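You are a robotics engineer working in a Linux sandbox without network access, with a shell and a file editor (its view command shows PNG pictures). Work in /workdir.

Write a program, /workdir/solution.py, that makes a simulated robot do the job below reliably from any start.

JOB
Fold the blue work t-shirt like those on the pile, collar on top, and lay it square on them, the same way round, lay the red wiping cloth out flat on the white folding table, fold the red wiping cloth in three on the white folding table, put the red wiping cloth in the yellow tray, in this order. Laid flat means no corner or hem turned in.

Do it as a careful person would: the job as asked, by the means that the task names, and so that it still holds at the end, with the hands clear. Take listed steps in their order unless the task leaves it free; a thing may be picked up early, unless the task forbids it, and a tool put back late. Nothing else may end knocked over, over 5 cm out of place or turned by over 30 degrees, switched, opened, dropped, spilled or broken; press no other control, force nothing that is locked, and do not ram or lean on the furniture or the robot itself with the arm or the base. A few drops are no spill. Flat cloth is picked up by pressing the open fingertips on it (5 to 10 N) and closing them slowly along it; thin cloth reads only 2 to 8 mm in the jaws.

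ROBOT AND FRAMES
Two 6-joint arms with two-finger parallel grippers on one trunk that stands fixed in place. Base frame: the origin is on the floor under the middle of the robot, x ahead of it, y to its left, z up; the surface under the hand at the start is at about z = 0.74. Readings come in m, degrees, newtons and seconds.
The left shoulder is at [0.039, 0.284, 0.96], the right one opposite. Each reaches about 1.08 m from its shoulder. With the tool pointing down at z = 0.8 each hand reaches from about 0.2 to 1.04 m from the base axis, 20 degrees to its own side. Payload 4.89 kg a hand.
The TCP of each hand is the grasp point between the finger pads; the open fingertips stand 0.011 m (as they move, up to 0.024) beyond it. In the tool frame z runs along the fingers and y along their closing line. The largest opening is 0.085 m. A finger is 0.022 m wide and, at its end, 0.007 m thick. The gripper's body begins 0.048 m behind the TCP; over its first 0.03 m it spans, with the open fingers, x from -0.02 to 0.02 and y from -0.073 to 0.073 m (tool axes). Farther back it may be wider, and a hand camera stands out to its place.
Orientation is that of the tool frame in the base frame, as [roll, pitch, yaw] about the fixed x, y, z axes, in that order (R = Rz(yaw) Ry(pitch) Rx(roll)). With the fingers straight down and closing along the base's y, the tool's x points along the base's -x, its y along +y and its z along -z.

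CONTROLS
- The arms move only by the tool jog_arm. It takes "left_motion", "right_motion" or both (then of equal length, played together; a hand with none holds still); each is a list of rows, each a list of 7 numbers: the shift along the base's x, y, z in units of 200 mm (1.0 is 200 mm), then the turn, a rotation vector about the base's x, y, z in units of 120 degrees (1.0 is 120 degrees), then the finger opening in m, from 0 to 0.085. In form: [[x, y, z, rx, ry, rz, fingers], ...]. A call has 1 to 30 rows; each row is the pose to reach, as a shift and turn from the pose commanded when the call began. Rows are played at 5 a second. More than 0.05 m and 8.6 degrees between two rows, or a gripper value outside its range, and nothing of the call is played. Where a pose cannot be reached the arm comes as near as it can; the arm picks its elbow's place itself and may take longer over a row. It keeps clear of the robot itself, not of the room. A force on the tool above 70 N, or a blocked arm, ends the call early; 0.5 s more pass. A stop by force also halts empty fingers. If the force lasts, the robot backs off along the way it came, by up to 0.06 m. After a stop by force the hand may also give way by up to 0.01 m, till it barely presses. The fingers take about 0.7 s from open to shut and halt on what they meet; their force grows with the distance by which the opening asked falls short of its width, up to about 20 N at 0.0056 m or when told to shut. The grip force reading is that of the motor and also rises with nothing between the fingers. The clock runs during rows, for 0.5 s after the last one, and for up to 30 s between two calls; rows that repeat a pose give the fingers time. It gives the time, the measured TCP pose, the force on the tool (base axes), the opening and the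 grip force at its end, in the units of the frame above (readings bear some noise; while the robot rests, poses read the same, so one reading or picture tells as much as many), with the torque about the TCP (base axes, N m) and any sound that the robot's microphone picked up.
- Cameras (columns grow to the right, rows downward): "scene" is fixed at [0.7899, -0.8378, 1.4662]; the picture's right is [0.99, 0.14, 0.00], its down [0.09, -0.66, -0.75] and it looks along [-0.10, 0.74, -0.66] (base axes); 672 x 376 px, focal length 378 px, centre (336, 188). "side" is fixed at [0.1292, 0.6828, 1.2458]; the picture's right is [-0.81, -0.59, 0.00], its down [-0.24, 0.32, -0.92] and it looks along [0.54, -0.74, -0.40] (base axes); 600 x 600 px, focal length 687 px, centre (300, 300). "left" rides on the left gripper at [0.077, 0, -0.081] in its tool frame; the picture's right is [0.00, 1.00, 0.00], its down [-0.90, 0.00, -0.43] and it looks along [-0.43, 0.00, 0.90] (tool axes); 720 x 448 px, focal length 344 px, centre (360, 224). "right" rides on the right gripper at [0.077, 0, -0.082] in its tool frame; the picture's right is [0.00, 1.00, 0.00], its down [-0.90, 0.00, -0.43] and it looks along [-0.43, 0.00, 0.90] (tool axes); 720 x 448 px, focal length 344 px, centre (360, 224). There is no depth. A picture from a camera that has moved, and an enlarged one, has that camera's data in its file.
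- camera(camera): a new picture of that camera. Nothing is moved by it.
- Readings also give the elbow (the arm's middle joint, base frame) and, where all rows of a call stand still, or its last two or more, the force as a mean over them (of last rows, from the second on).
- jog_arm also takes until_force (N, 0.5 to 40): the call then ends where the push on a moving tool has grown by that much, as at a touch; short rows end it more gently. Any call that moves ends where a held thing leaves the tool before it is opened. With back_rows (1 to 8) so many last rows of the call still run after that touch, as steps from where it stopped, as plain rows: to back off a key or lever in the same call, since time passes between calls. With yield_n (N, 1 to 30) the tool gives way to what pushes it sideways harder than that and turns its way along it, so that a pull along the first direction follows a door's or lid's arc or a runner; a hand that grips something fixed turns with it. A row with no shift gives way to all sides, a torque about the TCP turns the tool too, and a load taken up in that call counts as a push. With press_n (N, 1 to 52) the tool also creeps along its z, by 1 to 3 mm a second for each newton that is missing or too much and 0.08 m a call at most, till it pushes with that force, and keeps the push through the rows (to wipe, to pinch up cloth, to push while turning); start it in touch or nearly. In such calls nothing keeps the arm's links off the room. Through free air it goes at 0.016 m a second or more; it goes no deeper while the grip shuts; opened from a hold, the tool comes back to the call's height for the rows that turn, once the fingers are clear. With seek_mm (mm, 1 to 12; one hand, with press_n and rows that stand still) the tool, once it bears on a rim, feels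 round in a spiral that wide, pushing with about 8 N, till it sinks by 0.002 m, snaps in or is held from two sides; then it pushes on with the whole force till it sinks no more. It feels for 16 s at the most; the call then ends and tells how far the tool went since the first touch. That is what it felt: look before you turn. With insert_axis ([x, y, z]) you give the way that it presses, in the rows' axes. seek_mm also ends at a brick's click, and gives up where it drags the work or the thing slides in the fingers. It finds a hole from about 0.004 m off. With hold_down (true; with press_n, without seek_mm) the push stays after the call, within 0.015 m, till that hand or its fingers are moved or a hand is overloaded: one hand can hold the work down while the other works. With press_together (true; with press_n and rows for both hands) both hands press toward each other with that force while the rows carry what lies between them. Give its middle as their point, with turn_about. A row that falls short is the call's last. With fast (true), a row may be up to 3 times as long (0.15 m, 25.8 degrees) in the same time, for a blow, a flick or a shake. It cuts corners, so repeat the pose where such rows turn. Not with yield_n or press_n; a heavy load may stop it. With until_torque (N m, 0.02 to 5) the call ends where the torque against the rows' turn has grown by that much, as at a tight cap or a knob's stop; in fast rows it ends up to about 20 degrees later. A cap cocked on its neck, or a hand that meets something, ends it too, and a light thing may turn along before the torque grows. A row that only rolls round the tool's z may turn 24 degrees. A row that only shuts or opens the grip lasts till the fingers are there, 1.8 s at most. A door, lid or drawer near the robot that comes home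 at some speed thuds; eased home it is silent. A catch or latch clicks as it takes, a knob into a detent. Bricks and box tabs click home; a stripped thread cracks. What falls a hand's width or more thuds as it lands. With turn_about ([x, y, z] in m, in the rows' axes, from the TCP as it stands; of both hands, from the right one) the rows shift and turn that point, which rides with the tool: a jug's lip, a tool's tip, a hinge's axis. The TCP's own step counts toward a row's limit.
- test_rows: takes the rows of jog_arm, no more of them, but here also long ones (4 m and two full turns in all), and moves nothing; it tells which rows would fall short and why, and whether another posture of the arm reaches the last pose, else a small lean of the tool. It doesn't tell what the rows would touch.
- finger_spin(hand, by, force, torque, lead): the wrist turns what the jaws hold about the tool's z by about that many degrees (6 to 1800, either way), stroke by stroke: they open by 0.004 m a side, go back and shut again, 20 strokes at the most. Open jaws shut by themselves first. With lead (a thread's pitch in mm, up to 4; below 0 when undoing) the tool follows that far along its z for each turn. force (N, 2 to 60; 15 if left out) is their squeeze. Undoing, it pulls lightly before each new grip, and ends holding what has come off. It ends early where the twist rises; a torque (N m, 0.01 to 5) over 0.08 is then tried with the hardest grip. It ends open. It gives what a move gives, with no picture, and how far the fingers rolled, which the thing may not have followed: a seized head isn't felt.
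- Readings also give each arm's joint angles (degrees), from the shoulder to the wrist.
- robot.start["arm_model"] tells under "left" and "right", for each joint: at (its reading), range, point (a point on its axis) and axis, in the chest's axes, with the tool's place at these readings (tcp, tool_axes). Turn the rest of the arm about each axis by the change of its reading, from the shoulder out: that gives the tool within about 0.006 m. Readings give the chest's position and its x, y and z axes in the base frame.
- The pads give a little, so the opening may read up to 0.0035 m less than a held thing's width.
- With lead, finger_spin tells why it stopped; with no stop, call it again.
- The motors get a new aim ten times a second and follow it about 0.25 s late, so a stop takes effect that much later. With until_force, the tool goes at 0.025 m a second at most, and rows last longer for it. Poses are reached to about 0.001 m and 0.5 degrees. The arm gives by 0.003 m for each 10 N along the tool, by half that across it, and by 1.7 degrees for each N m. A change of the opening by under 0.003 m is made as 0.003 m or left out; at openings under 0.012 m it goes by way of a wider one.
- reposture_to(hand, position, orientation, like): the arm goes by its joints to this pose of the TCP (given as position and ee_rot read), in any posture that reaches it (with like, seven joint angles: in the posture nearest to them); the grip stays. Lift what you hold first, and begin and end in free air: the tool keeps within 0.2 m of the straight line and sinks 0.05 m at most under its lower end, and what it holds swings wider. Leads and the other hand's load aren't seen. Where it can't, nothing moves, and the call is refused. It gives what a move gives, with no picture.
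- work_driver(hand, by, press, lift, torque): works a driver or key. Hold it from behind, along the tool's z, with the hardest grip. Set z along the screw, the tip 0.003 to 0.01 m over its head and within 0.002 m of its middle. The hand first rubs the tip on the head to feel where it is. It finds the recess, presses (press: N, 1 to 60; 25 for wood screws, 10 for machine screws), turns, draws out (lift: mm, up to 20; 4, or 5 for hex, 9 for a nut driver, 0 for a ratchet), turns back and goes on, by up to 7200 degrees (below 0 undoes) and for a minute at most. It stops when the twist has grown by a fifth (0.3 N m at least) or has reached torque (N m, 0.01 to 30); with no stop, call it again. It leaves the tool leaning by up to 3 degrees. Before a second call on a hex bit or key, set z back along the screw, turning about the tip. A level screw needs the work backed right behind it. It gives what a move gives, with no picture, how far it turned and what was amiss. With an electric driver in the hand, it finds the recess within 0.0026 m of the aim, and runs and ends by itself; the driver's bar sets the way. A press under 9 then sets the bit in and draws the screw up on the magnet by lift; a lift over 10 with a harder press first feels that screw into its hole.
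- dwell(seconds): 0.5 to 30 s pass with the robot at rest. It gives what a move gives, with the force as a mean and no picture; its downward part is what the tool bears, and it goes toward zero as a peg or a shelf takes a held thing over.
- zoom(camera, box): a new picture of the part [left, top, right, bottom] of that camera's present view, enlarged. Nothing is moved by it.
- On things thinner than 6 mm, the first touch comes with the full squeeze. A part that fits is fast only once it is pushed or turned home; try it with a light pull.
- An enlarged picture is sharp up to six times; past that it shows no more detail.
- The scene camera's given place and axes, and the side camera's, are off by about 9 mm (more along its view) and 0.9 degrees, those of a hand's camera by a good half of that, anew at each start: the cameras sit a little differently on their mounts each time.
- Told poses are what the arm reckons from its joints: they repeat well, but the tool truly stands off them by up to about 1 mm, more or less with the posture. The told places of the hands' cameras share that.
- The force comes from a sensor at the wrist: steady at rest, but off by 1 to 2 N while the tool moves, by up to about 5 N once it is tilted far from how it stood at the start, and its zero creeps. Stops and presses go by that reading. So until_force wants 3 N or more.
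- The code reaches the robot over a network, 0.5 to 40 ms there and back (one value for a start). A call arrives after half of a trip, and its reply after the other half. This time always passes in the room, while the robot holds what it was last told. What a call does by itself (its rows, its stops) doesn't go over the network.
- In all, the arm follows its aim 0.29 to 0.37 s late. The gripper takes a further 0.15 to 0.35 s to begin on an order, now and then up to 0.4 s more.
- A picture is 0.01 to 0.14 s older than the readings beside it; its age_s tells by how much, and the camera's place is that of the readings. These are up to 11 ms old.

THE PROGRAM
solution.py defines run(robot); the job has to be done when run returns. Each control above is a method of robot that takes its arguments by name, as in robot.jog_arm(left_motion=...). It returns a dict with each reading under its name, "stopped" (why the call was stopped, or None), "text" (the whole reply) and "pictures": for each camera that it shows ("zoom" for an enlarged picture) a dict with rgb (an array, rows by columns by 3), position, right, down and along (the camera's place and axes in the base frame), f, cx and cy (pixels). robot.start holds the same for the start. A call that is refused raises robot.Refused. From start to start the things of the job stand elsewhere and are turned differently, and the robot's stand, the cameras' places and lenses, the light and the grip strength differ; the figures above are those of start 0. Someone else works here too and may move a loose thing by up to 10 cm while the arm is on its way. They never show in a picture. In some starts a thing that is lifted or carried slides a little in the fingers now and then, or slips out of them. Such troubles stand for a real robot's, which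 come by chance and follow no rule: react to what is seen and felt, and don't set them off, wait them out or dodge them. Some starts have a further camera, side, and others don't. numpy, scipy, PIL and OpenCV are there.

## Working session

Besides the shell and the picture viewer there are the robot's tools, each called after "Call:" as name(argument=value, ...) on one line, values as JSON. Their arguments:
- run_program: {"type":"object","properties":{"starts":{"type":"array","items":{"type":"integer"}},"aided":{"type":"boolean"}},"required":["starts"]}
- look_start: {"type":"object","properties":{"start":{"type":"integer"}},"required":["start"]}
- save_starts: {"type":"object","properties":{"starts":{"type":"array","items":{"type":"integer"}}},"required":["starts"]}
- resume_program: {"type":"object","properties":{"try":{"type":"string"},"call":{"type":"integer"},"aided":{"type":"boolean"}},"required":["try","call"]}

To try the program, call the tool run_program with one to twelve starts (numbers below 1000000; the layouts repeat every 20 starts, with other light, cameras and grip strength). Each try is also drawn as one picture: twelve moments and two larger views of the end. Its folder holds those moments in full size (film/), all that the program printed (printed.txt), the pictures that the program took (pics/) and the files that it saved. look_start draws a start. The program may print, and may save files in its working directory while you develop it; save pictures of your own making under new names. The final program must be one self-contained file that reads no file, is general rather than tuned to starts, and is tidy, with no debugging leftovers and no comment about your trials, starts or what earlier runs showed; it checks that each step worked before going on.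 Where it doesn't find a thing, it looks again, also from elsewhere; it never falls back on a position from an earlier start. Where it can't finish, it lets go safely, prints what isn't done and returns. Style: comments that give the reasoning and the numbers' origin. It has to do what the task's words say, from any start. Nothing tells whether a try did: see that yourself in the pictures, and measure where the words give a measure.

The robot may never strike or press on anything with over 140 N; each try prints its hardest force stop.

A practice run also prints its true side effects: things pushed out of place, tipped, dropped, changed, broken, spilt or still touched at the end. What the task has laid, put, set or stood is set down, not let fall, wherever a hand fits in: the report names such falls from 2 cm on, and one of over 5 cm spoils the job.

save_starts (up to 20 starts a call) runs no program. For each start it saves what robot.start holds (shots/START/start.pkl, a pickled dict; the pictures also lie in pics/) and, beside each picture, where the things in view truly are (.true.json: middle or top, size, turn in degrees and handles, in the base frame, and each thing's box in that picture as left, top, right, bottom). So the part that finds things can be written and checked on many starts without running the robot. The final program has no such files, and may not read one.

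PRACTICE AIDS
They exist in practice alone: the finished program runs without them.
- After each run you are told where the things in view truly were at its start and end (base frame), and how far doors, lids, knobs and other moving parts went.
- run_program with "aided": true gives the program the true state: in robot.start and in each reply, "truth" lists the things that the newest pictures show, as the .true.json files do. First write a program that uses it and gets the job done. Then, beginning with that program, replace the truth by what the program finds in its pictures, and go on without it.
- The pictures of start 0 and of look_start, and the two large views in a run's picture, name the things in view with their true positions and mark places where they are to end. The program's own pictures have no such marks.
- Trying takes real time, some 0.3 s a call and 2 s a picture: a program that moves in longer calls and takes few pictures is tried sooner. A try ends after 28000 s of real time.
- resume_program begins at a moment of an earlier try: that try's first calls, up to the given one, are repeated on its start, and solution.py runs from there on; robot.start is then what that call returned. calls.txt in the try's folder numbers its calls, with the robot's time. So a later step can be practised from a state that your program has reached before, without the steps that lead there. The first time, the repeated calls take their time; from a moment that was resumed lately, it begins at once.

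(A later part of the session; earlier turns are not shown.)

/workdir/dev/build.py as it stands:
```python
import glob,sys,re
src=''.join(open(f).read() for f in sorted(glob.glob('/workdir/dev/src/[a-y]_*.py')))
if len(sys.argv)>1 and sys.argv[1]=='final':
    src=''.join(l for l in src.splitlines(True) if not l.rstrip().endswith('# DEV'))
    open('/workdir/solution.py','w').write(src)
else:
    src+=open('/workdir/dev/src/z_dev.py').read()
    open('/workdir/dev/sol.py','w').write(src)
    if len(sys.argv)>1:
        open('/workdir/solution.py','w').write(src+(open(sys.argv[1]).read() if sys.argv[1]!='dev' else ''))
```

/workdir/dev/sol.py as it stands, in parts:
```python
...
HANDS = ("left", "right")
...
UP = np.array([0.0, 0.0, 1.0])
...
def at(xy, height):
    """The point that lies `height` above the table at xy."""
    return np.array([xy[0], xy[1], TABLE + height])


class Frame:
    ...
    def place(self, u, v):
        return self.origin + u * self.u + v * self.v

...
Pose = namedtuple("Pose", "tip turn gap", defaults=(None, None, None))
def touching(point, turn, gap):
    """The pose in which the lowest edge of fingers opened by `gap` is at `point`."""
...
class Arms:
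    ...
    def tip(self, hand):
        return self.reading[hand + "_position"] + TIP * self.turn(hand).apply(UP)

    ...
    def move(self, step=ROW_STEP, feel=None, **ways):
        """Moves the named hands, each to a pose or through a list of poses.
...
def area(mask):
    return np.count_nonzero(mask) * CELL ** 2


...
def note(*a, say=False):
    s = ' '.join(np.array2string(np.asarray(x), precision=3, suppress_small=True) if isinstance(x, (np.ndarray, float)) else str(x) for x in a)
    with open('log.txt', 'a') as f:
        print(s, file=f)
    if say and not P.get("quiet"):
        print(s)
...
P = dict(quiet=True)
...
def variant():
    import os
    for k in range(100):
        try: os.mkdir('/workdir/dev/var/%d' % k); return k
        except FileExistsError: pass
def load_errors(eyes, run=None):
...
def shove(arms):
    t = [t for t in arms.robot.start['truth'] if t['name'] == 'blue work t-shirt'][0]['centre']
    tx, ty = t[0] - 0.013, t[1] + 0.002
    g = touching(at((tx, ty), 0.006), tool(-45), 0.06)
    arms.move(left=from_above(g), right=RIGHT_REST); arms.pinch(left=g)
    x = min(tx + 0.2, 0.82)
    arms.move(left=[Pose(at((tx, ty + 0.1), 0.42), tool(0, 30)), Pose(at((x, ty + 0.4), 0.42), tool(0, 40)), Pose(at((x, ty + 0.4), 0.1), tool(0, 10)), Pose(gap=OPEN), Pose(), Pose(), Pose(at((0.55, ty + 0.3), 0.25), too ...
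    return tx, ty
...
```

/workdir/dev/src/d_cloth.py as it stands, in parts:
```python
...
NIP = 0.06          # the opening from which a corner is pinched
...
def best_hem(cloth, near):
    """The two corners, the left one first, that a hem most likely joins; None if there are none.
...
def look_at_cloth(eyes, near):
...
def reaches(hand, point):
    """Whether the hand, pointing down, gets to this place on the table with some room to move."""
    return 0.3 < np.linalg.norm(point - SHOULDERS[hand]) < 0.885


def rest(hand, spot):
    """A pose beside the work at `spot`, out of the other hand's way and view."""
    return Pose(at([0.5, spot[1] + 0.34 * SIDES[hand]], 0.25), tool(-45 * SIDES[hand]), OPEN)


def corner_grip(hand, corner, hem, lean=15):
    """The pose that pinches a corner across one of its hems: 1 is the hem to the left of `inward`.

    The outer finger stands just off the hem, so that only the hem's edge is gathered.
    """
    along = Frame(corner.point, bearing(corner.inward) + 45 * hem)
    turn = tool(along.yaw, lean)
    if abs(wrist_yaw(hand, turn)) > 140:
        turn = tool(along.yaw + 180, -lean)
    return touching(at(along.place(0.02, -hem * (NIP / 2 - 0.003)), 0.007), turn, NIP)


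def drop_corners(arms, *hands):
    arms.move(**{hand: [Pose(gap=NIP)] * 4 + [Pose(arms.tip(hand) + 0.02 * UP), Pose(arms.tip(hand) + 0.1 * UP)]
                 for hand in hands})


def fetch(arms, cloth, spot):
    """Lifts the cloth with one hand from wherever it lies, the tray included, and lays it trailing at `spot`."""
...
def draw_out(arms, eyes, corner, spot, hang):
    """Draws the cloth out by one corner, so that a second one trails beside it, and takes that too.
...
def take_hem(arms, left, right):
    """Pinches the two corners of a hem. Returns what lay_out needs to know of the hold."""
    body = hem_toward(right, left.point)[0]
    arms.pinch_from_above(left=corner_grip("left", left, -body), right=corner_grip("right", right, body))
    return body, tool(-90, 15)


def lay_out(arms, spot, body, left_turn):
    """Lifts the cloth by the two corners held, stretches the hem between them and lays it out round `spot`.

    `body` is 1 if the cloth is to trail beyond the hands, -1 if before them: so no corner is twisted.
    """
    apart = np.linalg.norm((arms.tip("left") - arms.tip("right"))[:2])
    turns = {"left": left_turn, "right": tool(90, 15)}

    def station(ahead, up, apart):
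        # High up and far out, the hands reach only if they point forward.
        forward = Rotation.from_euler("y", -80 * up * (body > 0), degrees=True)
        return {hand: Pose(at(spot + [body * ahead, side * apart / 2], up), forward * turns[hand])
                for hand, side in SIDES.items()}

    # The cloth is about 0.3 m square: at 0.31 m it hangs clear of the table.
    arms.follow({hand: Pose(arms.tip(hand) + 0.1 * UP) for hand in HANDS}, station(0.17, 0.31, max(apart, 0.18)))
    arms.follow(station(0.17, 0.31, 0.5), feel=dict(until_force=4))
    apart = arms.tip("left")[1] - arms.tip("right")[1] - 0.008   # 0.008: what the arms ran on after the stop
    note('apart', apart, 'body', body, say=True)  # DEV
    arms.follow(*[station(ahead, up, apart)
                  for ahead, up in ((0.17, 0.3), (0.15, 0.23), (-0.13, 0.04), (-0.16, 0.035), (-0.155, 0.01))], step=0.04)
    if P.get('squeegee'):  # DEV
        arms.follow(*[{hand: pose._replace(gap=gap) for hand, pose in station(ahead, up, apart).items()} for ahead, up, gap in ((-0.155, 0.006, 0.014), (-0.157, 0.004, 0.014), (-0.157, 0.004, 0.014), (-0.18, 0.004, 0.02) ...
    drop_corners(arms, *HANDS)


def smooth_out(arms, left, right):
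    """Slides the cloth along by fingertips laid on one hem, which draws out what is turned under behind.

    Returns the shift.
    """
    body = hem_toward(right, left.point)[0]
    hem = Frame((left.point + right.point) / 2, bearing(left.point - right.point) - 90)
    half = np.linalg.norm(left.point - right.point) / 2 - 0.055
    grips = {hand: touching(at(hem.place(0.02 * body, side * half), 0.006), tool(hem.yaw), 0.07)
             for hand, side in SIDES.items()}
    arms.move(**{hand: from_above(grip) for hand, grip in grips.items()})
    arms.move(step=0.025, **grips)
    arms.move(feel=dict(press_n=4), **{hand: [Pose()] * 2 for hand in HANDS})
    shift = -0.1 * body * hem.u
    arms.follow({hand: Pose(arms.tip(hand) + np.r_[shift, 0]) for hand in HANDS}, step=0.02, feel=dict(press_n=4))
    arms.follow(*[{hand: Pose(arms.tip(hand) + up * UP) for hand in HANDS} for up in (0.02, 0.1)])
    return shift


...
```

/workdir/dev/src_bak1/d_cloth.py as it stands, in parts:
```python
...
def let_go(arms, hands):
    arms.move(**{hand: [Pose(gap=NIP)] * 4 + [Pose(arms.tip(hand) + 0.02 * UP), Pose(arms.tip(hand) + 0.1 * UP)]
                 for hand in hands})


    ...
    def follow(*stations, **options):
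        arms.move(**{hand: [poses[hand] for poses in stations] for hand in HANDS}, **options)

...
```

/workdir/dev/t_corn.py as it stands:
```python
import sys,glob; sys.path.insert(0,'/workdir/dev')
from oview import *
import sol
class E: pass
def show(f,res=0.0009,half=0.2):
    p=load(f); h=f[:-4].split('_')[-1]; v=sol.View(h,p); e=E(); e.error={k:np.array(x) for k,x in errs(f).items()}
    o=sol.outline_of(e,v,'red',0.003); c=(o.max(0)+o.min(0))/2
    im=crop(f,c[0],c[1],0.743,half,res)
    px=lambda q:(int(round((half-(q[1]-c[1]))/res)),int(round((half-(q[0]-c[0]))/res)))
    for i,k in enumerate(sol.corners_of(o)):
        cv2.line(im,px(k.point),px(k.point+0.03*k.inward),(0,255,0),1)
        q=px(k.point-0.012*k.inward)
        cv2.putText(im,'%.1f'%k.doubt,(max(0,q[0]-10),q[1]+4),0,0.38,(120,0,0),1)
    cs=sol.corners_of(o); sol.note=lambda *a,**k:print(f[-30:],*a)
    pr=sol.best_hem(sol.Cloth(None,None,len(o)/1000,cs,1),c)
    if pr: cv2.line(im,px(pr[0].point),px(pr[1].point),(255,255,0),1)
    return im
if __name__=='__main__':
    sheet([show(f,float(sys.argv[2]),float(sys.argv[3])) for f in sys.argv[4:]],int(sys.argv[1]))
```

```bash
cd /workdir; rm -rf dev/var/*; python3 - <<'E'
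import re
p='dev/src/d_cloth.py'; s=open(p).read()
s=s.replace("""    return touching(at(along.place(0.02, -hem * (NIP / 2 - 0.003)), 0.007), turn, NIP)
""","""    if 'grip' in P: inside, offset, nip = P['grip']; return touching(at(along.place(offset, -hem * (nip / 2 + inside)), 0.007), turn, nip)  # DEV
    return touching(at(along.place(0.02, -hem * (NIP / 2 - 0.003)), 0.007), turn, NIP)
""")
s=s.replace("""    drop_corners(arms, *HANDS)


def smooth_out""","""    if P.get('reverse'):  # DEV
        arms.follow(station(-0.145, 0.006, apart))  # DEV
        arms.move(feel=dict(press_n=3, insert_axis=[0, 0, -1]), **{hand: [Pose()] * 2 for hand in HANDS})  # DEV
        tips = {hand: arms.tip(hand) for hand in HANDS}  # DEV
        arms.follow(*[{hand: Pose(tips[hand] + [-body * ahead, 0, -down], None, gap) for hand in HANDS} for ahead, gap, down in ((0.005, 0.012, 0), (0.012, 0.025, 0.001), (0.02, 0.04, 0.002), (0.027, 0.055, 0.004), (0.03, 0.055, 0.004), (0.06, 0.055, 0.004))], step=0.01, feel=dict(press_n=3, insert_axis=[0, 0, -1]))  # DEV
        arms.follow(*[{hand: Pose(arms.tip(hand) + up * UP) for hand in HANDS} for up in (0.02, 0.1)])  # DEV
        return  # DEV
    drop_corners(arms, *HANDS)


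def smooth_out""")
s=s.replace("half = np.linalg.norm(left.point - right.point) / 2 - 0.055","half = max(np.linalg.norm(left.point - right.point) / 2 - 0.055, 0.078)")
open(p,'w').write(s)
E
cat > dev/e13.py <<'E'

@guarded
def run(arms, eyes):
    k = variant() % 4; note('variant', k)
    load_errors(eyes)
    tx, ty = shove(arms)
    spot = np.array([max(0.55, tx - 0.067), np.clip(0, ty - 0.15, ty + 0.05)])
    cloth = look_at_cloth(eyes, np.array([tx - 0.12, ty - 0.37]))
    trailing, hang, lays = 0, False, 0
    for _ in range(14):
        P.pop('grip', None); P['squeegee'] = True; P['reverse'] = False
        near = spot
        pair = best_hem(cloth, cloth.box.frame.origin + [0.14 * trailing, 0])
        corners = [corner for corner in cloth.corners[:3] if reaches("left", corner.point)]
        if pair and area(cloth.mask) > 0.058:
            P['grip'] = ((-0.003, 0.02, 0.06), (0.012, 0.03, 0.055), (0.025, 0.035, 0.055), (-0.003, 0.04, 0.06))[k]
            P['reverse'] = k in (1, 2); P['squeegee'] = not P['reverse']
            lays += 1
            note('flip')
        try:
            if pair or corners:
                trailing, turn = take_hem(arms, *pair) if pair else draw_out(arms, eyes, corners[0], spot, hang)
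                lay_out(arms, spot, trailing, turn)
                near = spot - [0.05 * trailing, 0]
                arms.move(left=rest("left", spot)); cloth = look_at_cloth(eyes, near)
                pair = best_hem(cloth, cloth.box.frame.origin + [0.14 * trailing, 0])
                if pair and area(cloth.mask) > 0.055:
                    note('smooth')
                    near = cloth.box.frame.origin + smooth_out(arms, *pair)
                else:
                    hang = True
                    continue
            else:
                fetch(arms, cloth, spot)
        except Interrupted as trouble:
            note('trouble', trouble)
            with suppress(Interrupted): arms.let_go()
            with suppress(Interrupted): arms.let_go()
        hang = True
        arms.move(left=rest("left", spot)); cloth = look_at_cloth(eyes, near)
        if lays >= 7: break
E
python3 dev/build.py dev/e13.py
cat > dev/cl.py <<'E'
import sys,re,itertools
import numpy as np
def dent(c):
    "per-corner displacement (mm) inward from a 0.297 x 0.264 rectangle fitted on the best three"
    c=np.array(c)[:,:2]; m=c.mean(0); c=c[np.argsort(np.arctan2(*(c-m).T[::-1]))]
    best=None
    for a,b in ((0.2975,0.2625),(0.2625,0.2975)):
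        r=np.array([[-a,-b],[a,-b],[a,b],[-a,b]])/2
        for idx in itertools.combinations(range(4),3):
            idx=list(idx); p=c[idx]-c[idx].mean(0); q=r[idx]-r[idx].mean(0)
            t=np.arctan2((q[:,0]*p[:,1]-q[:,1]*p[:,0]).sum(),(q*p).sum()); R=np.array([[np.cos(t),-np.sin(t)],[np.sin(t),np.cos(t)]])
            d=np.linalg.norm((r-r[idx].mean(0))@R.T+c[idx].mean(0)-c,axis=1)
            if best is None or d.sum()<best.sum(): best=d
    return round(1000*best.max())
for d in sys.argv[1:]:
    out=[]; op=''; dn=''
    for l in open(d+'/log.txt'):
        if 'TRUTH red' in l:
            op=re.findall(r'lies_open ([\d.]+)',l); op=op[0] if op else ''
            dn=dent(eval(re.findall(r'own_corners (\[\[.*?\]\])',l)[0]))
        m=re.match(r'cloth .*area 0\.0(\d+) box \S+ (\S+) (\S+) fill (\S+) shade (\S+) corners ?(.*)',l)
        if m:
            c=m[6].split(); out.append('%s'%m[1]+(('c%s'%c[3] if len(c)>3 else 'c-') if int(m[1])>725 else '')+('f%d'%round(100*float(m[4])) if 200<int(m[1])<300 and max(float(m[2]),float(m[3]))>0.25 else '')+('(%s)'%dn if op and int(m[1])>725 else ''))
        elif l.startswith('apart'): out.append('L'+('+' if l.split()[3][0]!='-' else '-')+l.split()[1][2:4])
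        elif l.startswith('smooth'): out.append('S')
        elif l.startswith('flip'): out.append('F')
        elif l.startswith('variant'): out.append('v'+l.split()[1])
        elif l.startswith('trouble'): out.append('!'+('slip' if 'left the tool' in l else 'empty' if 'empty' in l else re.sub(r'stopped in row \d+','',l[8:]).strip()[:32])+'!')
        elif l.startswith('gaps'): out.append('g'+'/'.join(str(round(1000*float(x))) for x in l.split()[1:]))
    print(d.split('/')[-1][4:],*out)
E
python3 dev/cl.py runs/064_start{7,9,12,4}; grep -h "TRUTH red" runs/064_start7/log.txt | tail -1
```

```text
start7 v3 244 346 344 L-18 531 S !(left hand): the arm was blocked! 531 L+21 679 S 760c1.3(13) !FLAT! L-21 748c3.7(20) S 765c2.4(7) L+22 763c1.8(5) S 766c1.0(5) L-21 704 S 770c2.6(12) L+21 760c1.9(8) S 768c1.6(6)
start9 v0 247 L-2 696 S 735c1.8(32) L+19 637 S 755c1.8(8) !FLAT! L-23 704 S 760c1.4(9) L+22 694 S 764c3.8(28) L-21 678 S 765c3.9(20) L+21 687 S 766c4.3(26)
start12 v1 244 516 L+25 690 S 761c2.8(25) L-25 740c3.1(55) S 757c2.5(42) !empty! 748c2.4(45) L+26 !slip! 757c3.4(32) L-24 688 S 757c4.7(37) L+25 741c4.7(37) S 763c4.6(29) L+25 742c4.8(28) S 765c4.6(28) !slip!
start4 v0 243 357 L-20 739c1.0(15) !FLAT! L-20 731c1.5(19) S 759c2.2(10) L+22 696 S 756c1.7(9) L-21 718 S 756c0.9(7) L+22 667 S 763c3.5(5)
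   TRUTH red wipin centre [0.556, 0.084, 0.741] own_corners [[0.4, 0.206, 0.741], [0.416, -0.051, 0.741], [0.712, -0.041, 0.742], [0.69, 0.219, 0.751]] corners [[0.4, 0.206, 0.741], [0.416, -0.051, 0.741], [0.712, -0.041, 0.742], [0.69, 0.219, 0.751]] top_z 0.751 lies_open 1.0
```

Call:
run_program(starts=[0,1,2,3,4,6,7,8,9,10,11,12], aided=true)

```text
start 0: the program ran to its end; ended at 522 s after 229 calls; force stops 0; side effects: none; picture: runs/066_start0/film.png
truly, at the start (base frame, m): blue work t-shirt middle [0.668, 0.21, 0.742], its own corners (two of the hem, then the upper outer ends) [[0.301, 0.459, 0.742], [0.301, -0.039, 0.742], [0.85, -0.152, 0.741], [0.85, 0.572, 0.741]], the middle of its top edge [0.982, 0.21, 0.742], 100% lying open; red wiping cloth middle [0.533, -0.16, 0.756], its own corners [[0.472, -0.106, 0.741], [0.426, -0.196, 0.741], [0.664, -0.199, 0.741], [0.529, -0.052, 0.741]], 34% lying open; white folding table top [0.655, 0.212, 0.74], turned 90.0 degrees; wiper tray top [0.839, -0.328, 0.744], turned -83.0 degrees; green plug middle [0.411, -0.528, 0.747], turned 90.0 degrees; yellow tray middle [0.839, -0.328, 0.755], turned -83.0 degrees; green lead middle [0.521, -0.56, 0.743]; green plug middle [0.411, -0.592, 0.747], turned 90.0 degrees
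truly, at the end (base frame, m): blue work t-shirt middle [0.804, 0.614, 0.781], its own corners (two of the hem, then the upper outer ends) [[0.795, 0.596, 0.741], [0.859, 0.643, 0.741], [0.862, 0.629, 0.744], [0.757, 0.76, 0.742]], the middle of its top edge [0.885, 0.641, 0.755], 14% lying open; red wiping cloth middle [0.599, 0.062, 0.742], its own corners [[0.704, -0.078, 0.741], [0.72, 0.186, 0.741], [0.463, 0.203, 0.741], [0.446, -0.063, 0.741]], 95% lying open; white folding table top [0.655, 0.212, 0.74], turned 90.0 degrees; wiper tray top [0.839, -0.328, 0.744], turned -83.0 degrees; folded blue t-shirt middle [0.494, 0.646, 0.769], turned -87.0 degrees; folded blue t-shirt middle [0.499, 0.653, 0.75], turned -90.0 degrees

start 1: the program ran to its end; ended at 407 s after 172 calls; force stops 0; side effects: none; picture: runs/066_start1/film.png
truly, at the start (base frame, m): blue work t-shirt middle [0.618, 0.11, 0.742], its own corners (two of the hem, then the upper outer ends) [[0.251, 0.359, 0.742], [0.251, -0.139, 0.742], [0.8, -0.252, 0.741], [0.8, 0.472, 0.741]], the middle of its top edge [0.932, 0.11, 0.742], 100% lying open; red wiping cloth middle [0.483, -0.26, 0.756], its own corners [[0.422, -0.206, 0.741], [0.376, -0.296, 0.741], [0.614, -0.299, 0.741], [0.479, -0.152, 0.741]], 34% lying open; white folding table top [0.605, 0.112, 0.74], turned 90.0 degrees; wiper tray top [0.688, -0.458, 0.744], turned -86.0 degrees; yellow tray middle [0.688, -0.458, 0.755], turned -86.0 degrees
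truly, at the end (base frame, m): blue work t-shirt middle [0.754, 0.493, 0.773], its own corners (two of the hem, then the upper outer ends) [[0.76, 0.472, 0.742], [0.82, 0.604, 0.745], [0.852, 0.507, 0.741], [0.799, 0.65, 0.742]], the middle of its top edge [0.87, 0.51, 0.77], 18% lying open; red wiping cloth middle [0.562, 0.003, 0.742], its own corners [[0.687, 0.154, 0.745], [0.472, 0.111, 0.741], [0.434, -0.148, 0.751], [0.684, -0.123, 0.765]], 95% lying open; white folding table top [0.605, 0.112, 0.74], turned 90.0 degrees; wiper tray top [0.688, -0.458, 0.744], turned -86.0 degrees; folded blue t-shirt middle [0.45, 0.558, 0.769], turned -89.0 degrees; folded blue t-shirt middle [0.456, 0.564, 0.75], turned -92.0 degrees

start 2: the program ran to its end; ended at 423 s after 194 calls; force stops 0; side effects: none; picture: runs/066_start2/film.png
truly, at the start (base frame, m): blue work t-shirt middle [0.618, 0.16, 0.742], its own corners (two of the hem, then the upper outer ends) [[0.251, 0.409, 0.742], [0.251, -0.089, 0.742], [0.801, -0.202, 0.741], [0.8, 0.522, 0.741]], the middle of its top edge [0.931, 0.16, 0.742], 100% lying open; red wiping cloth middle [0.482, -0.21, 0.757], its own corners [[0.422, -0.155, 0.741], [0.376, -0.246, 0.741], [0.614, -0.257, 0.773], [0.478, -0.1, 0.741]], 33% lying open; white folding table top [0.605, 0.163, 0.74], turned 90.0 degrees; wiper tray top [0.755, -0.345, 0.744], turned -90.0 degrees; yellow tray middle [0.755, -0.345, 0.755], turned -90.0 degrees; green lead middle [0.471, -0.61, 0.743]
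truly, at the end (base frame, m): blue work t-shirt middle [0.798, 0.572, 0.787], its own corners (two of the hem, then the upper outer ends) [[0.77, 0.542, 0.741], [0.844, 0.626, 0.742], [0.839, 0.593, 0.743], [0.782, 0.671, 0.741]], the middle of its top edge [0.87, 0.53, 0.742], 11% lying open; red wiping cloth middle [0.545, 0.013, 0.742], its own corners [[0.401, 0.139, 0.75], [0.435, -0.115, 0.741], [0.657, -0.121, 0.741], [0.654, 0.145, 0.741]], 92% lying open; white folding table top [0.605, 0.163, 0.74], turned 90.0 degrees; wiper tray top [0.755, -0.345, 0.744], turned -90.0 degrees; folded blue t-shirt middle [0.446, 0.554, 0.769], turned -87.0 degrees; folded blue t-shirt middle [0.451, 0.561, 0.75], turned -90.0 degrees

start 3: the program ran to its end; ended at 457 s after 208 calls; force stops 0; side effects: none; picture: runs/066_start3/film.png
truly, at the start (base frame, m): blue work t-shirt middle [0.668, 0.26, 0.742], its own corners (two of the hem, then the upper outer ends) [[0.301, 0.509, 0.742], [0.301, 0.011, 0.742], [0.85, -0.102, 0.741], [0.85, 0.622, 0.741]], the middle of its top edge [0.982, 0.26, 0.742], 100% lying open; red wiping cloth middle [0.532, -0.11, 0.757], its own corners [[0.472, -0.055, 0.741], [0.426, -0.146, 0.741], [0.664, -0.157, 0.773], [0.528, 0.0, 0.741]], 33% lying open; white folding table top [0.655, 0.262, 0.74], turned 90.0 degrees; wiper tray top [0.805, -0.245, 0.744], turned -90.0 degrees; yellow tray middle [0.805, -0.245, 0.755], turned -90.0 degrees; green lead middle [0.521, -0.51, 0.743]
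truly, at the end (base frame, m): blue work t-shirt middle [0.809, 0.659, 0.783], its own corners (two of the hem, then the upper outer ends) [[0.785, 0.638, 0.741], [0.852, 0.73, 0.742], [0.851, 0.679, 0.741], [0.763, 0.787, 0.741]], the middle of its top edge [0.894, 0.661, 0.755], 13% lying open; red wiping cloth middle [0.582, 0.134, 0.742], its own corners [[0.462, -0.019, 0.741], [0.724, -0.004, 0.741], [0.702, 0.29, 0.747], [0.449, 0.268, 0.757]], 99% lying open; white folding table top [0.655, 0.262, 0.74], turned 90.0 degrees; wiper tray top [0.805, -0.245, 0.744], turned -90.0 degrees; folded blue t-shirt middle [0.503, 0.711, 0.769], turned -88.0 degrees; folded blue t-shirt middle [0.508, 0.717, 0.75], turned -91.0 degrees

start 4: the program ran to its end; ended at 609 s after 254 calls; force stops 0; side effects: none; picture: runs/066_start4/film.png
truly, at the start (base frame, m): blue work t-shirt middle [0.618, 0.16, 0.742], its own corners (two of the hem, then the upper outer ends) [[0.251, 0.409, 0.742], [0.251, -0.089, 0.742], [0.8, -0.202, 0.741], [0.8, 0.522, 0.741]], the middle of its top edge [0.932, 0.16, 0.742], 100% lying open; red wiping cloth middle [0.482, -0.21, 0.757], its own corners [[0.422, -0.155, 0.741], [0.376, -0.246, 0.741], [0.614, -0.257, 0.773], [0.478, -0.1, 0.741]], 33% lying open; white folding table top [0.605, 0.162, 0.74], turned 90.0 degrees; wiper tray top [0.755, -0.345, 0.744], turned -90.0 degrees; yellow tray middle [0.755, -0.345, 0.755], turned -90.0 degrees; green lead middle [0.471, -0.61, 0.743]; green plug middle [0.361, -0.578, 0.747], turned 90.0 degrees
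truly, at the end (base frame, m): blue work t-shirt middle [0.799, 0.556, 0.783], its own corners (two of the hem, then the upper outer ends) [[0.709, 0.538, 0.741], [0.849, 0.589, 0.744], [0.865, 0.535, 0.741], [0.74, 0.679, 0.741]], the middle of its top edge [0.869, 0.574, 0.748], 13% lying open; red wiping cloth middle [0.507, 0.01, 0.742], its own corners [[0.6, 0.185, 0.741], [0.353, 0.119, 0.744], [0.407, -0.13, 0.741], [0.651, -0.104, 0.743]], 94% lying open; white folding table top [0.605, 0.162, 0.74], turned 90.0 degrees; wiper tray top [0.755, -0.345, 0.744], turned -90.0 degrees; folded blue t-shirt middle [0.448, 0.61, 0.769], turned -91.0 degrees; folded blue t-shirt middle [0.454, 0.616, 0.75], turned -93.0 degrees

start 6: the program ran to its end; ended at 403 s after 174 calls; force stops 0; side effects: none; picture: runs/066_start6/film.png
truly, at the start (base frame, m): blue work t-shirt middle [0.618, 0.16, 0.742], its own corners (two of the hem, then the upper outer ends) [[0.251, 0.409, 0.742], [0.251, -0.089, 0.742], [0.8, -0.202, 0.741], [0.8, 0.522, 0.741]], the middle of its top edge [0.932, 0.16, 0.742], 100% lying open; red wiping cloth middle [0.481, -0.21, 0.757], its own corners [[0.422, -0.155, 0.741], [0.376, -0.246, 0.741], [0.612, -0.251, 0.773], [0.479, -0.102, 0.741]], 33% lying open; white folding table top [0.605, 0.162, 0.74], turned 90.0 degrees; wiper tray top [0.776, -0.336, 0.744], turned -89.0 degrees; yellow tray middle [0.776, -0.336, 0.755], turned -89.0 degrees
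truly, at the end (base frame, m): blue work t-shirt middle [0.803, 0.563, 0.782], its own corners (two of the hem, then the upper outer ends) [[0.715, 0.596, 0.741], [0.837, 0.56, 0.744], [0.87, 0.578, 0.741], [0.762, 0.703, 0.742]], the middle of its top edge [0.891, 0.553, 0.749], 14% lying open; red wiping cloth middle [0.533, 0.007, 0.742], its own corners [[0.375, 0.127, 0.741], [0.433, -0.125, 0.742], [0.69, -0.111, 0.741], [0.664, 0.152, 0.741]], 97% lying open; white folding table top [0.605, 0.162, 0.74], turned 90.0 degrees; wiper tray top [0.776, -0.336, 0.744], turned -89.0 degrees; folded blue t-shirt middle [0.449, 0.606, 0.769], turned -89.0 degrees; folded blue t-shirt middle [0.454, 0.612, 0.75], turned -91.0 degrees

start 7: the program ran to its end; ended at 401 s after 180 calls; force stops 0; side effects: none; picture: runs/066_start7/film.png
truly, at the start (base frame, m): blue work t-shirt middle [0.618, 0.21, 0.742], its own corners (two of the hem, then the upper outer ends) [[0.251, 0.459, 0.742], [0.251, -0.039, 0.742], [0.8, -0.152, 0.741], [0.8, 0.572, 0.741]], the middle of its top edge [0.932, 0.21, 0.742], 100% lying open; red wiping cloth middle [0.482, -0.16, 0.757], its own corners [[0.422, -0.105, 0.741], [0.376, -0.196, 0.741], [0.614, -0.207, 0.773], [0.478, -0.05, 0.741]], 33% lying open; white folding table top [0.605, 0.212, 0.74], turned 90.0 degrees; wiper tray top [0.755, -0.295, 0.744], turned -90.0 degrees; yellow tray middle [0.755, -0.295, 0.755], turned -90.0 degrees; green lead middle [0.471, -0.56, 0.743]; green plug middle [0.361, -0.528, 0.747], turned 90.0 degrees
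truly, at the end (base frame, m): blue work t-shirt middle [0.808, 0.619, 0.782], its own corners (two of the hem, then the upper outer ends) [[0.719, 0.657, 0.742], [0.804, 0.654, 0.741], [0.871, 0.605, 0.741], [0.769, 0.763, 0.75]], the middle of its top edge [0.865, 0.634, 0.744], 14% lying open; red wiping cloth middle [0.566, 0.061, 0.741], its own corners [[0.426, 0.202, 0.741], [0.43, -0.044, 0.741], [0.705, -0.078, 0.741], [0.721, 0.184, 0.742]], 100% lying open; white folding table top [0.605, 0.212, 0.74], turned 90.0 degrees; wiper tray top [0.755, -0.295, 0.744], turned -90.0 degrees; folded blue t-shirt middle [0.438, 0.648, 0.769], turned -85.0 degrees; folded blue t-shirt middle [0.443, 0.655, 0.75], turned -87.0 degrees

start 8: the program ran to its end; ended at 515 s after 218 calls; force stops 0; side effects: none; picture: runs/066_start8/film.png
truly, at the start (base frame, m): blue work t-shirt middle [0.618, 0.06, 0.742], its own corners (two of the hem, then the upper outer ends) [[0.251, 0.309, 0.742], [0.251, -0.189, 0.742], [0.801, -0.302, 0.741], [0.8, 0.422, 0.741]], the middle of its top edge [0.931, 0.06, 0.742], 100% lying open; red wiping cloth middle [0.482, -0.31, 0.757], its own corners [[0.422, -0.255, 0.741], [0.376, -0.346, 0.741], [0.614, -0.357, 0.773], [0.478, -0.2, 0.741]], 33% lying open; white folding table top [0.605, 0.063, 0.74], turned 90.0 degrees; wiper tray top [0.755, -0.445, 0.744], turned -90.0 degrees; yellow tray middle [0.755, -0.445, 0.755], turned -90.0 degrees
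truly, at the end (base frame, m): blue work t-shirt middle [0.806, 0.458, 0.781], its own corners (two of the hem, then the upper outer ends) [[0.756, 0.475, 0.741], [0.798, 0.486, 0.742], [0.867, 0.408, 0.741], [0.832, 0.581, 0.742]], the middle of its top edge [0.879, 0.524, 0.748], 13% lying open; red wiping cloth middle [0.558, 0.023, 0.742], its own corners [[0.69, 0.168, 0.744], [0.429, 0.165, 0.754], [0.429, -0.126, 0.745], [0.684, -0.121, 0.741]], 99% lying open; white folding table top [0.605, 0.063, 0.74], turned 90.0 degrees; wiper tray top [0.755, -0.445, 0.744], turned -90.0 degrees; folded blue t-shirt middle [0.445, 0.474, 0.769], turned -86.0 degrees; folded blue t-shirt middle [0.45, 0.481, 0.75], turned -89.0 degrees

start 9: the program ran to its end; ended at 462 s after 194 calls; force stops 0; side effects: none; picture: runs/066_start9/film.png
truly, at the start (base frame, m): blue work t-shirt middle [0.568, 0.11, 0.742], its own corners (two of the hem, then the upper outer ends) [[0.201, 0.359, 0.742], [0.201, -0.139, 0.742], [0.75, -0.252, 0.741], [0.75, 0.472, 0.741]], the middle of its top edge [0.882, 0.11, 0.742], 100% lying open; red wiping cloth middle [0.433, -0.26, 0.756], its own corners [[0.372, -0.206, 0.741], [0.326, -0.296, 0.741], [0.564, -0.299, 0.741], [0.429, -0.152, 0.741]], 34% lying open; white folding table top [0.555, 0.112, 0.74], turned 90.0 degrees; wiper tray top [0.762, -0.474, 0.744], turned 5.0 degrees; yellow tray middle [0.762, -0.474, 0.755], turned 5.0 degrees; green lead middle [0.421, -0.66, 0.743]
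truly, at the end (base frame, m): blue work t-shirt middle [0.754, 0.503, 0.777], its own corners (two of the hem, then the upper outer ends) [[0.646, 0.448, 0.745], [0.716, 0.419, 0.746], [0.779, 0.451, 0.749], [0.689, 0.604, 0.741]], the middle of its top edge [0.868, 0.58, 0.753], 24% lying open; red wiping cloth middle [0.562, -0.014, 0.741], its own corners [[0.694, 0.132, 0.744], [0.432, 0.132, 0.741], [0.435, -0.161, 0.741], [0.693, -0.159, 0.741]], 100% lying open; white folding table top [0.555, 0.112, 0.74], turned 90.0 degrees; wiper tray top [0.762, -0.474, 0.744], turned 5.0 degrees; folded blue t-shirt middle [0.394, 0.531, 0.769], turned -89.0 degrees; folded blue t-shirt middle [0.399, 0.538, 0.75], turned -91.0 degrees

start 10: the program ran to its end; ended at 485 s after 220 calls; force stops 0; side effects: none; picture: runs/066_start10/film.png
truly, at the start (base frame, m): blue work t-shirt middle [0.668, 0.16, 0.742], its own corners (two of the hem, then the upper outer ends) [[0.301, 0.409, 0.742], [0.301, -0.089, 0.742], [0.85, -0.202, 0.741], [0.85, 0.522, 0.741]], the middle of its top edge [0.982, 0.16, 0.742], 100% lying open; red wiping cloth middle [0.532, -0.21, 0.757], its own corners [[0.472, -0.155, 0.741], [0.426, -0.246, 0.741], [0.664, -0.257, 0.773], [0.528, -0.1, 0.741]], 33% lying open; white folding table top [0.655, 0.162, 0.74], turned 90.0 degrees; wiper tray top [0.805, -0.345, 0.744], turned -90.0 degrees; yellow tray middle [0.805, -0.345, 0.755], turned -90.0 degrees; green lead middle [0.521, -0.61, 0.743]; green plug middle [0.411, -0.578, 0.747], turned 90.0 degrees
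truly, at the end (base frame, m): blue work t-shirt middle [0.809, 0.567, 0.78], its own corners (two of the hem, then the upper outer ends) [[0.78, 0.526, 0.741], [0.861, 0.625, 0.742], [0.862, 0.592, 0.741], [0.795, 0.704, 0.741]], the middle of its top edge [0.897, 0.581, 0.742], 13% lying open; red wiping cloth middle [0.618, 0.01, 0.742], its own corners [[0.705, 0.164, 0.741], [0.504, 0.123, 0.741], [0.502, -0.148, 0.741], [0.738, -0.105, 0.741]], 96% lying open; white folding table top [0.655, 0.162, 0.74], turned 90.0 degrees; wiper tray top [0.805, -0.345, 0.744], turned -90.0 degrees; folded blue t-shirt middle [0.49, 0.573, 0.769], turned -86.0 degrees; folded blue t-shirt middle [0.495, 0.58, 0.75], turned -88.0 degrees

start 11: the program ran to its end; ended at 388 s after 173 calls; force stops 0; side effects: none; picture: runs/066_start11/film.png
truly, at the start (base frame, m): blue work t-shirt middle [0.568, 0.16, 0.742], its own corners (two of the hem, then the upper outer ends) [[0.201, 0.409, 0.742], [0.201, -0.089, 0.742], [0.75, -0.202, 0.741], [0.75, 0.522, 0.741]], the middle of its top edge [0.882, 0.16, 0.742], 100% lying open; red wiping cloth middle [0.433, -0.21, 0.756], its own corners [[0.372, -0.156, 0.741], [0.326, -0.246, 0.741], [0.564, -0.249, 0.741], [0.429, -0.102, 0.741]], 34% lying open; white folding table top [0.555, 0.162, 0.74], turned 90.0 degrees; wiper tray top [0.735, -0.417, 0.744], turned -94.0 degrees; yellow tray middle [0.735, -0.417, 0.755], turned -94.0 degrees
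truly, at the end (base frame, m): blue work t-shirt middle [0.74, 0.571, 0.783], its own corners (two of the hem, then the upper outer ends) [[0.702, 0.553, 0.741], [0.748, 0.615, 0.741], [0.768, 0.543, 0.741], [0.693, 0.685, 0.741]], the middle of its top edge [0.816, 0.604, 0.742], 12% lying open; red wiping cloth middle [0.554, 0.011, 0.741], its own corners [[0.411, 0.151, 0.741], [0.421, -0.096, 0.741], [0.696, -0.127, 0.741], [0.705, 0.135, 0.746]], 100% lying open; white folding table top [0.555, 0.162, 0.74], turned 90.0 degrees; wiper tray top [0.735, -0.417, 0.744], turned -94.0 degrees; folded blue t-shirt middle [0.4, 0.606, 0.769], turned -87.0 degrees; folded blue t-shirt middle [0.406, 0.613, 0.75], turned -89.0 degrees

start 12: the program ran to its end; ended at 660 s after 273 calls; force stops 0; side effects: none; picture: runs/066_start12/film.png
truly, at the start (base frame, m): blue work t-shirt middle [0.718, 0.21, 0.742], its own corners (two of the hem, then the upper outer ends) [[0.351, 0.459, 0.742], [0.351, -0.039, 0.742], [0.9, -0.152, 0.741], [0.9, 0.572, 0.741]], the middle of its top edge [1.032, 0.21, 0.742], 100% lying open; red wiping cloth middle [0.582, -0.16, 0.757], its own corners [[0.522, -0.105, 0.741], [0.476, -0.196, 0.741], [0.714, -0.207, 0.773], [0.578, -0.05, 0.741]], 33% lying open; white folding table top [0.705, 0.212, 0.74], turned 90.0 degrees; wiper tray top [0.855, -0.295, 0.744], turned -90.0 degrees; yellow tray middle [0.855, -0.295, 0.755], turned -90.0 degrees; folded blue t-shirt middle [0.539, 0.655, 0.769], turned -90.0 degrees; green lead middle [0.571, -0.56, 0.743]; green plug middle [0.461, -0.528, 0.747], turned 90.0 degrees; folded blue t-shirt middle [0.545, 0.661, 0.75], turned -93.0 degrees
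truly, at the end (base frame, m): blue work t-shirt middle [0.804, 0.608, 0.786], its own corners (two of the hem, then the upper outer ends) [[0.776, 0.58, 0.741], [0.856, 0.694, 0.751], [0.86, 0.613, 0.741], [0.804, 0.753, 0.741]], the middle of its top edge [0.923, 0.616, 0.753], 13% lying open; red wiping cloth middle [0.667, 0.063, 0.742], its own corners [[0.791, -0.085, 0.741], [0.567, -0.081, 0.741], [0.572, 0.213, 0.741], [0.801, 0.202, 0.741]], 92% lying open; white folding table top [0.705, 0.212, 0.74], turned 90.0 degrees; wiper tray top [0.855, -0.295, 0.744], turned -90.0 degrees; folded blue t-shirt middle [0.539, 0.655, 0.769], turned -90.0 degrees; folded blue t-shirt middle [0.545, 0.661, 0.75], turned -93.0 degrees
```

```bash
cd /workdir; python3 dev/cl.py runs/066_start* | sed 's/ F / /g' | sort -k2,2 | cut -c1-700
```

```text
start1 v0 248 L-19 639 S 668 L+17 668 S 677 L-21 689 S 690 L+17 643 S 633 L-20 652 S 666 L+18 656 S 668 L+17 624 S 628 L+33 279f53 L-19 662 S 735c3.6(67)
start4 v0 244 347 343 L-19 519 L+21 760c2.4(7) S 766c1.4(7) L-22 723 S 778c1.0(3) L+22 688 S 722 !slip! 176 272f66 L-22 331 L+24 378 L+25 389 L-22 548 L+17 541 L-22 644 S 662 L+20 625 S 715 L-23 700 S 720 L+22 618 S 716
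start6 v0 236 350 346 L-17 561 S 580 L+22 721 S 760c2.0(5) L-22 755c1.4(10) S 765c1.3(6) L+21 680 S 736c2.0(13) L-21 690 S 764c1.5(6) L+21 669 S 724 L-21 687 S 707 L+21 672 S 730c1.6(41)
start0 v1 247 L-19 598 S 627 !slip! 153 179 L+18 321 349 L+30 413 L-21 675 S 702 L+19 643 S 714 L-19 629 S 691 L+2 694 S 722 L-19 645 S 712 L+20 676 S 715 L-20 670 S 722
start11 v1 249 L-19 671 S 676 L-18 678 S 743c1.8(28) L+17 723 S 767c1.3(10) L-19 766c1.2(11) S 768c0.9(11) L+19 731c4.5(50) S 772c0.9(5) L-19 729c0.9(20) S 761c1.6(15) L+2 710 S 767c1.4(12) L-19 744c3.5(39) S 771c3.6(29)
start7 v1 244 430 435 L-21 732c2.0(17) S 761c1.6(9) L+19 703 S 758c5.9(51) L-2 740c4.5(28) S 763c3.7(30) !empty! 737c3.9(34) L-19 706 S 770c3.8(26) L+2 759c3.6(26) S 771c2.9(25) L-19 743c3.5(25) S 774c3.2(24) L+19 767c4.5(29) S 771c4.3(27)
start10 v2 240 350 351 L-18 467 !empty! 462 379 L+23 747c3.2(10) S 755c2.8(8) L-21 649 S 728c3.8(45) L+21 636 S 681 L-21 646 S 730c1.9(30) L+21 647 S 691 L-21 611 S 677 L+21 638 S 725 L-21 673 S 734c3.6(43)
start12 v2 244 382 381 L-30 247f60 L+24 287f54 L-35 368 304 L-26 284f65 L+20 573 S 682 L-18 657 S 714 L+18 580 S 580 L-22 643 S !a pose was out of reach! 667 257f68 L-31 307 L-33 309 427 L+31 391 L-24 655 S 749c1.4(9) L+21 671 S 697 L-22 652 S 700
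start2 v2 241 348 349 L-19 615 S 693 L+18 651 S 720 L-18 658 S 719 L+18 611 S 693 L-18 622 S 663 L+18 585 S 679 L-18 620 S 714 L+18 589 S 685
start3 v3 245 358 353 L-32 280f58 L+23 545 L-21 672 S 698 L+20 734c3.7(36) S 761c4.2(30) L-2 741c5.9(46) S 761c3.0(32) L+20 714 S 763c3.0(31) L-21 681 S 746c3.0(66) L+21 770c1.4(5) S 771c1.4(4) L-21 696 S 767c2.7(19) L+21 701 S 764c2.3(10)
start8 v3 245 358 359 L-18 538 !slip! 641 !slip! 140 161 L-17 259 L+25 719 S 728c4.3(56) L+20 763c4.0(34) S 766c4.4(33) L-21 762c1.5(34) S 767c1.5(9) L+20 765c1.7(10) S 769c1.5(15) L-21 753c1.9(17) S 768c1.5(8) L+21 768c1.4(8) S 772c1.9(12) L-21 762c1.3(20) S 766c1.1(11)
start9 v3 247 L-18 320 427 L-32 361 L+20 560 S 613 L-17 681 S 706 L+19 618 S 726c2.3(60) L-18 693 S 756c3.1(6) L+20 734c3.2(32) S 756c1.9(7) L-20 748c2.1(13) S 754c1.6(8) L+20 681 S 751c1.9(9) L-20 756c1.9(5) S 757c1.4(5)
```

```bash
cd /workdir; python3 dev/build.py; cat dev/seq.py; python3 dev/seq.py 8 0.0022 0.21 runs/066_start1:2:18 runs/066_start6:4:20 runs/066_start0:8:24 runs/066_start3:4:20
```

```text
"""seq.py COLS RES HALF run [first [last]]: the cloth's looks of a run in order"""
import sys,glob; sys.path.insert(0,'/workdir/dev')
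from t_corn import *
import io,contextlib
ims=[]
for a in sys.argv[4:]:
    d,*r=a.split(':'); got=[]
    for f in sorted(glob.glob('/workdir/runs/'+d+'/pics/*right.png')):
        p=load(f)
        if abs(p['position'][2]-1.28)<0.004 and not f.endswith('000_right.png'): got.append(f)
    got=[f for f in got if (not r or int(r[0])<=int(f.split('/')[-1][:3])<=int(r[1]))]
    for f in got:
        try:
            with contextlib.redirect_stdout(io.StringIO()): ims.append(show(f,float(sys.argv[2]),float(sys.argv[3])))
        except Exception as e: pass
sheet(ims,int(sys.argv[1]))Traceback (most recent call last):
  File "/workdir/dev/seq.py", line 16, in <module>
    sheet(ims,int(sys.argv[1]))
    ~~~~~^^^^^^^^^^^^^^^^^^^^^^
  File "/workdir/dev/oview.py", line 26, in sheet
    h=max(i.shape[0] for i in ims); w=max(i.shape[1] for i in ims)
ValueError: max() iterable argument is empty
```

View /workdir/dev/m.png

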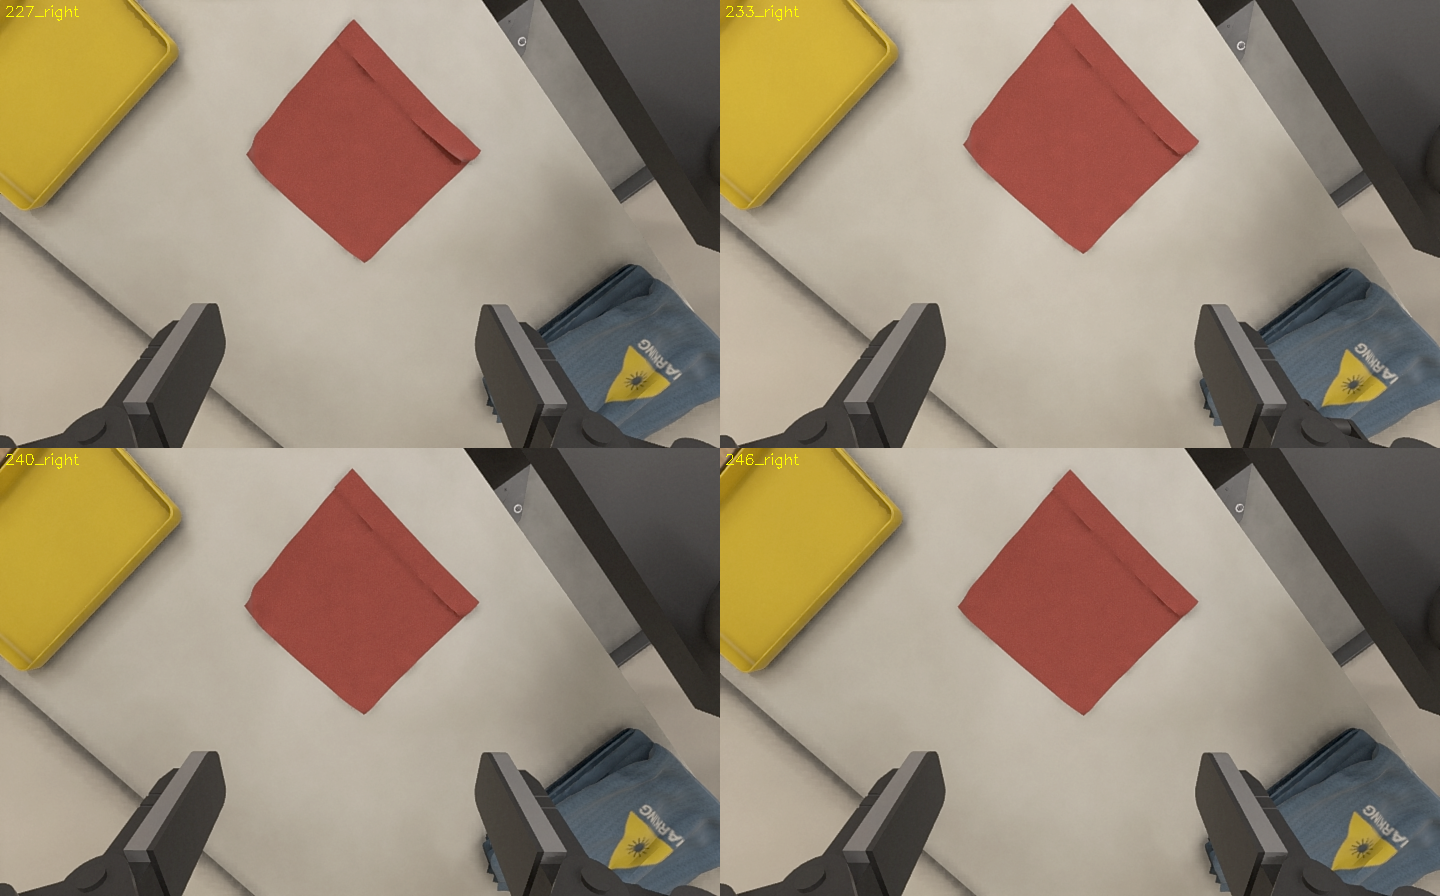

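```bash
cd /workdir; sed -i "s|    got=\[f for f in got if (not r.*|    got=got[int(r[0]):int(r[1])] if r else got|" dev/seq.py; python3 dev/seq.py 8 0.0019 0.2 runs_x 066_start1:1:9 066_start6:8:16 066_start0:8:16 066_start2:4:12 066_start3:4:12 066_start8:7:15
```

```text
(no output)
```

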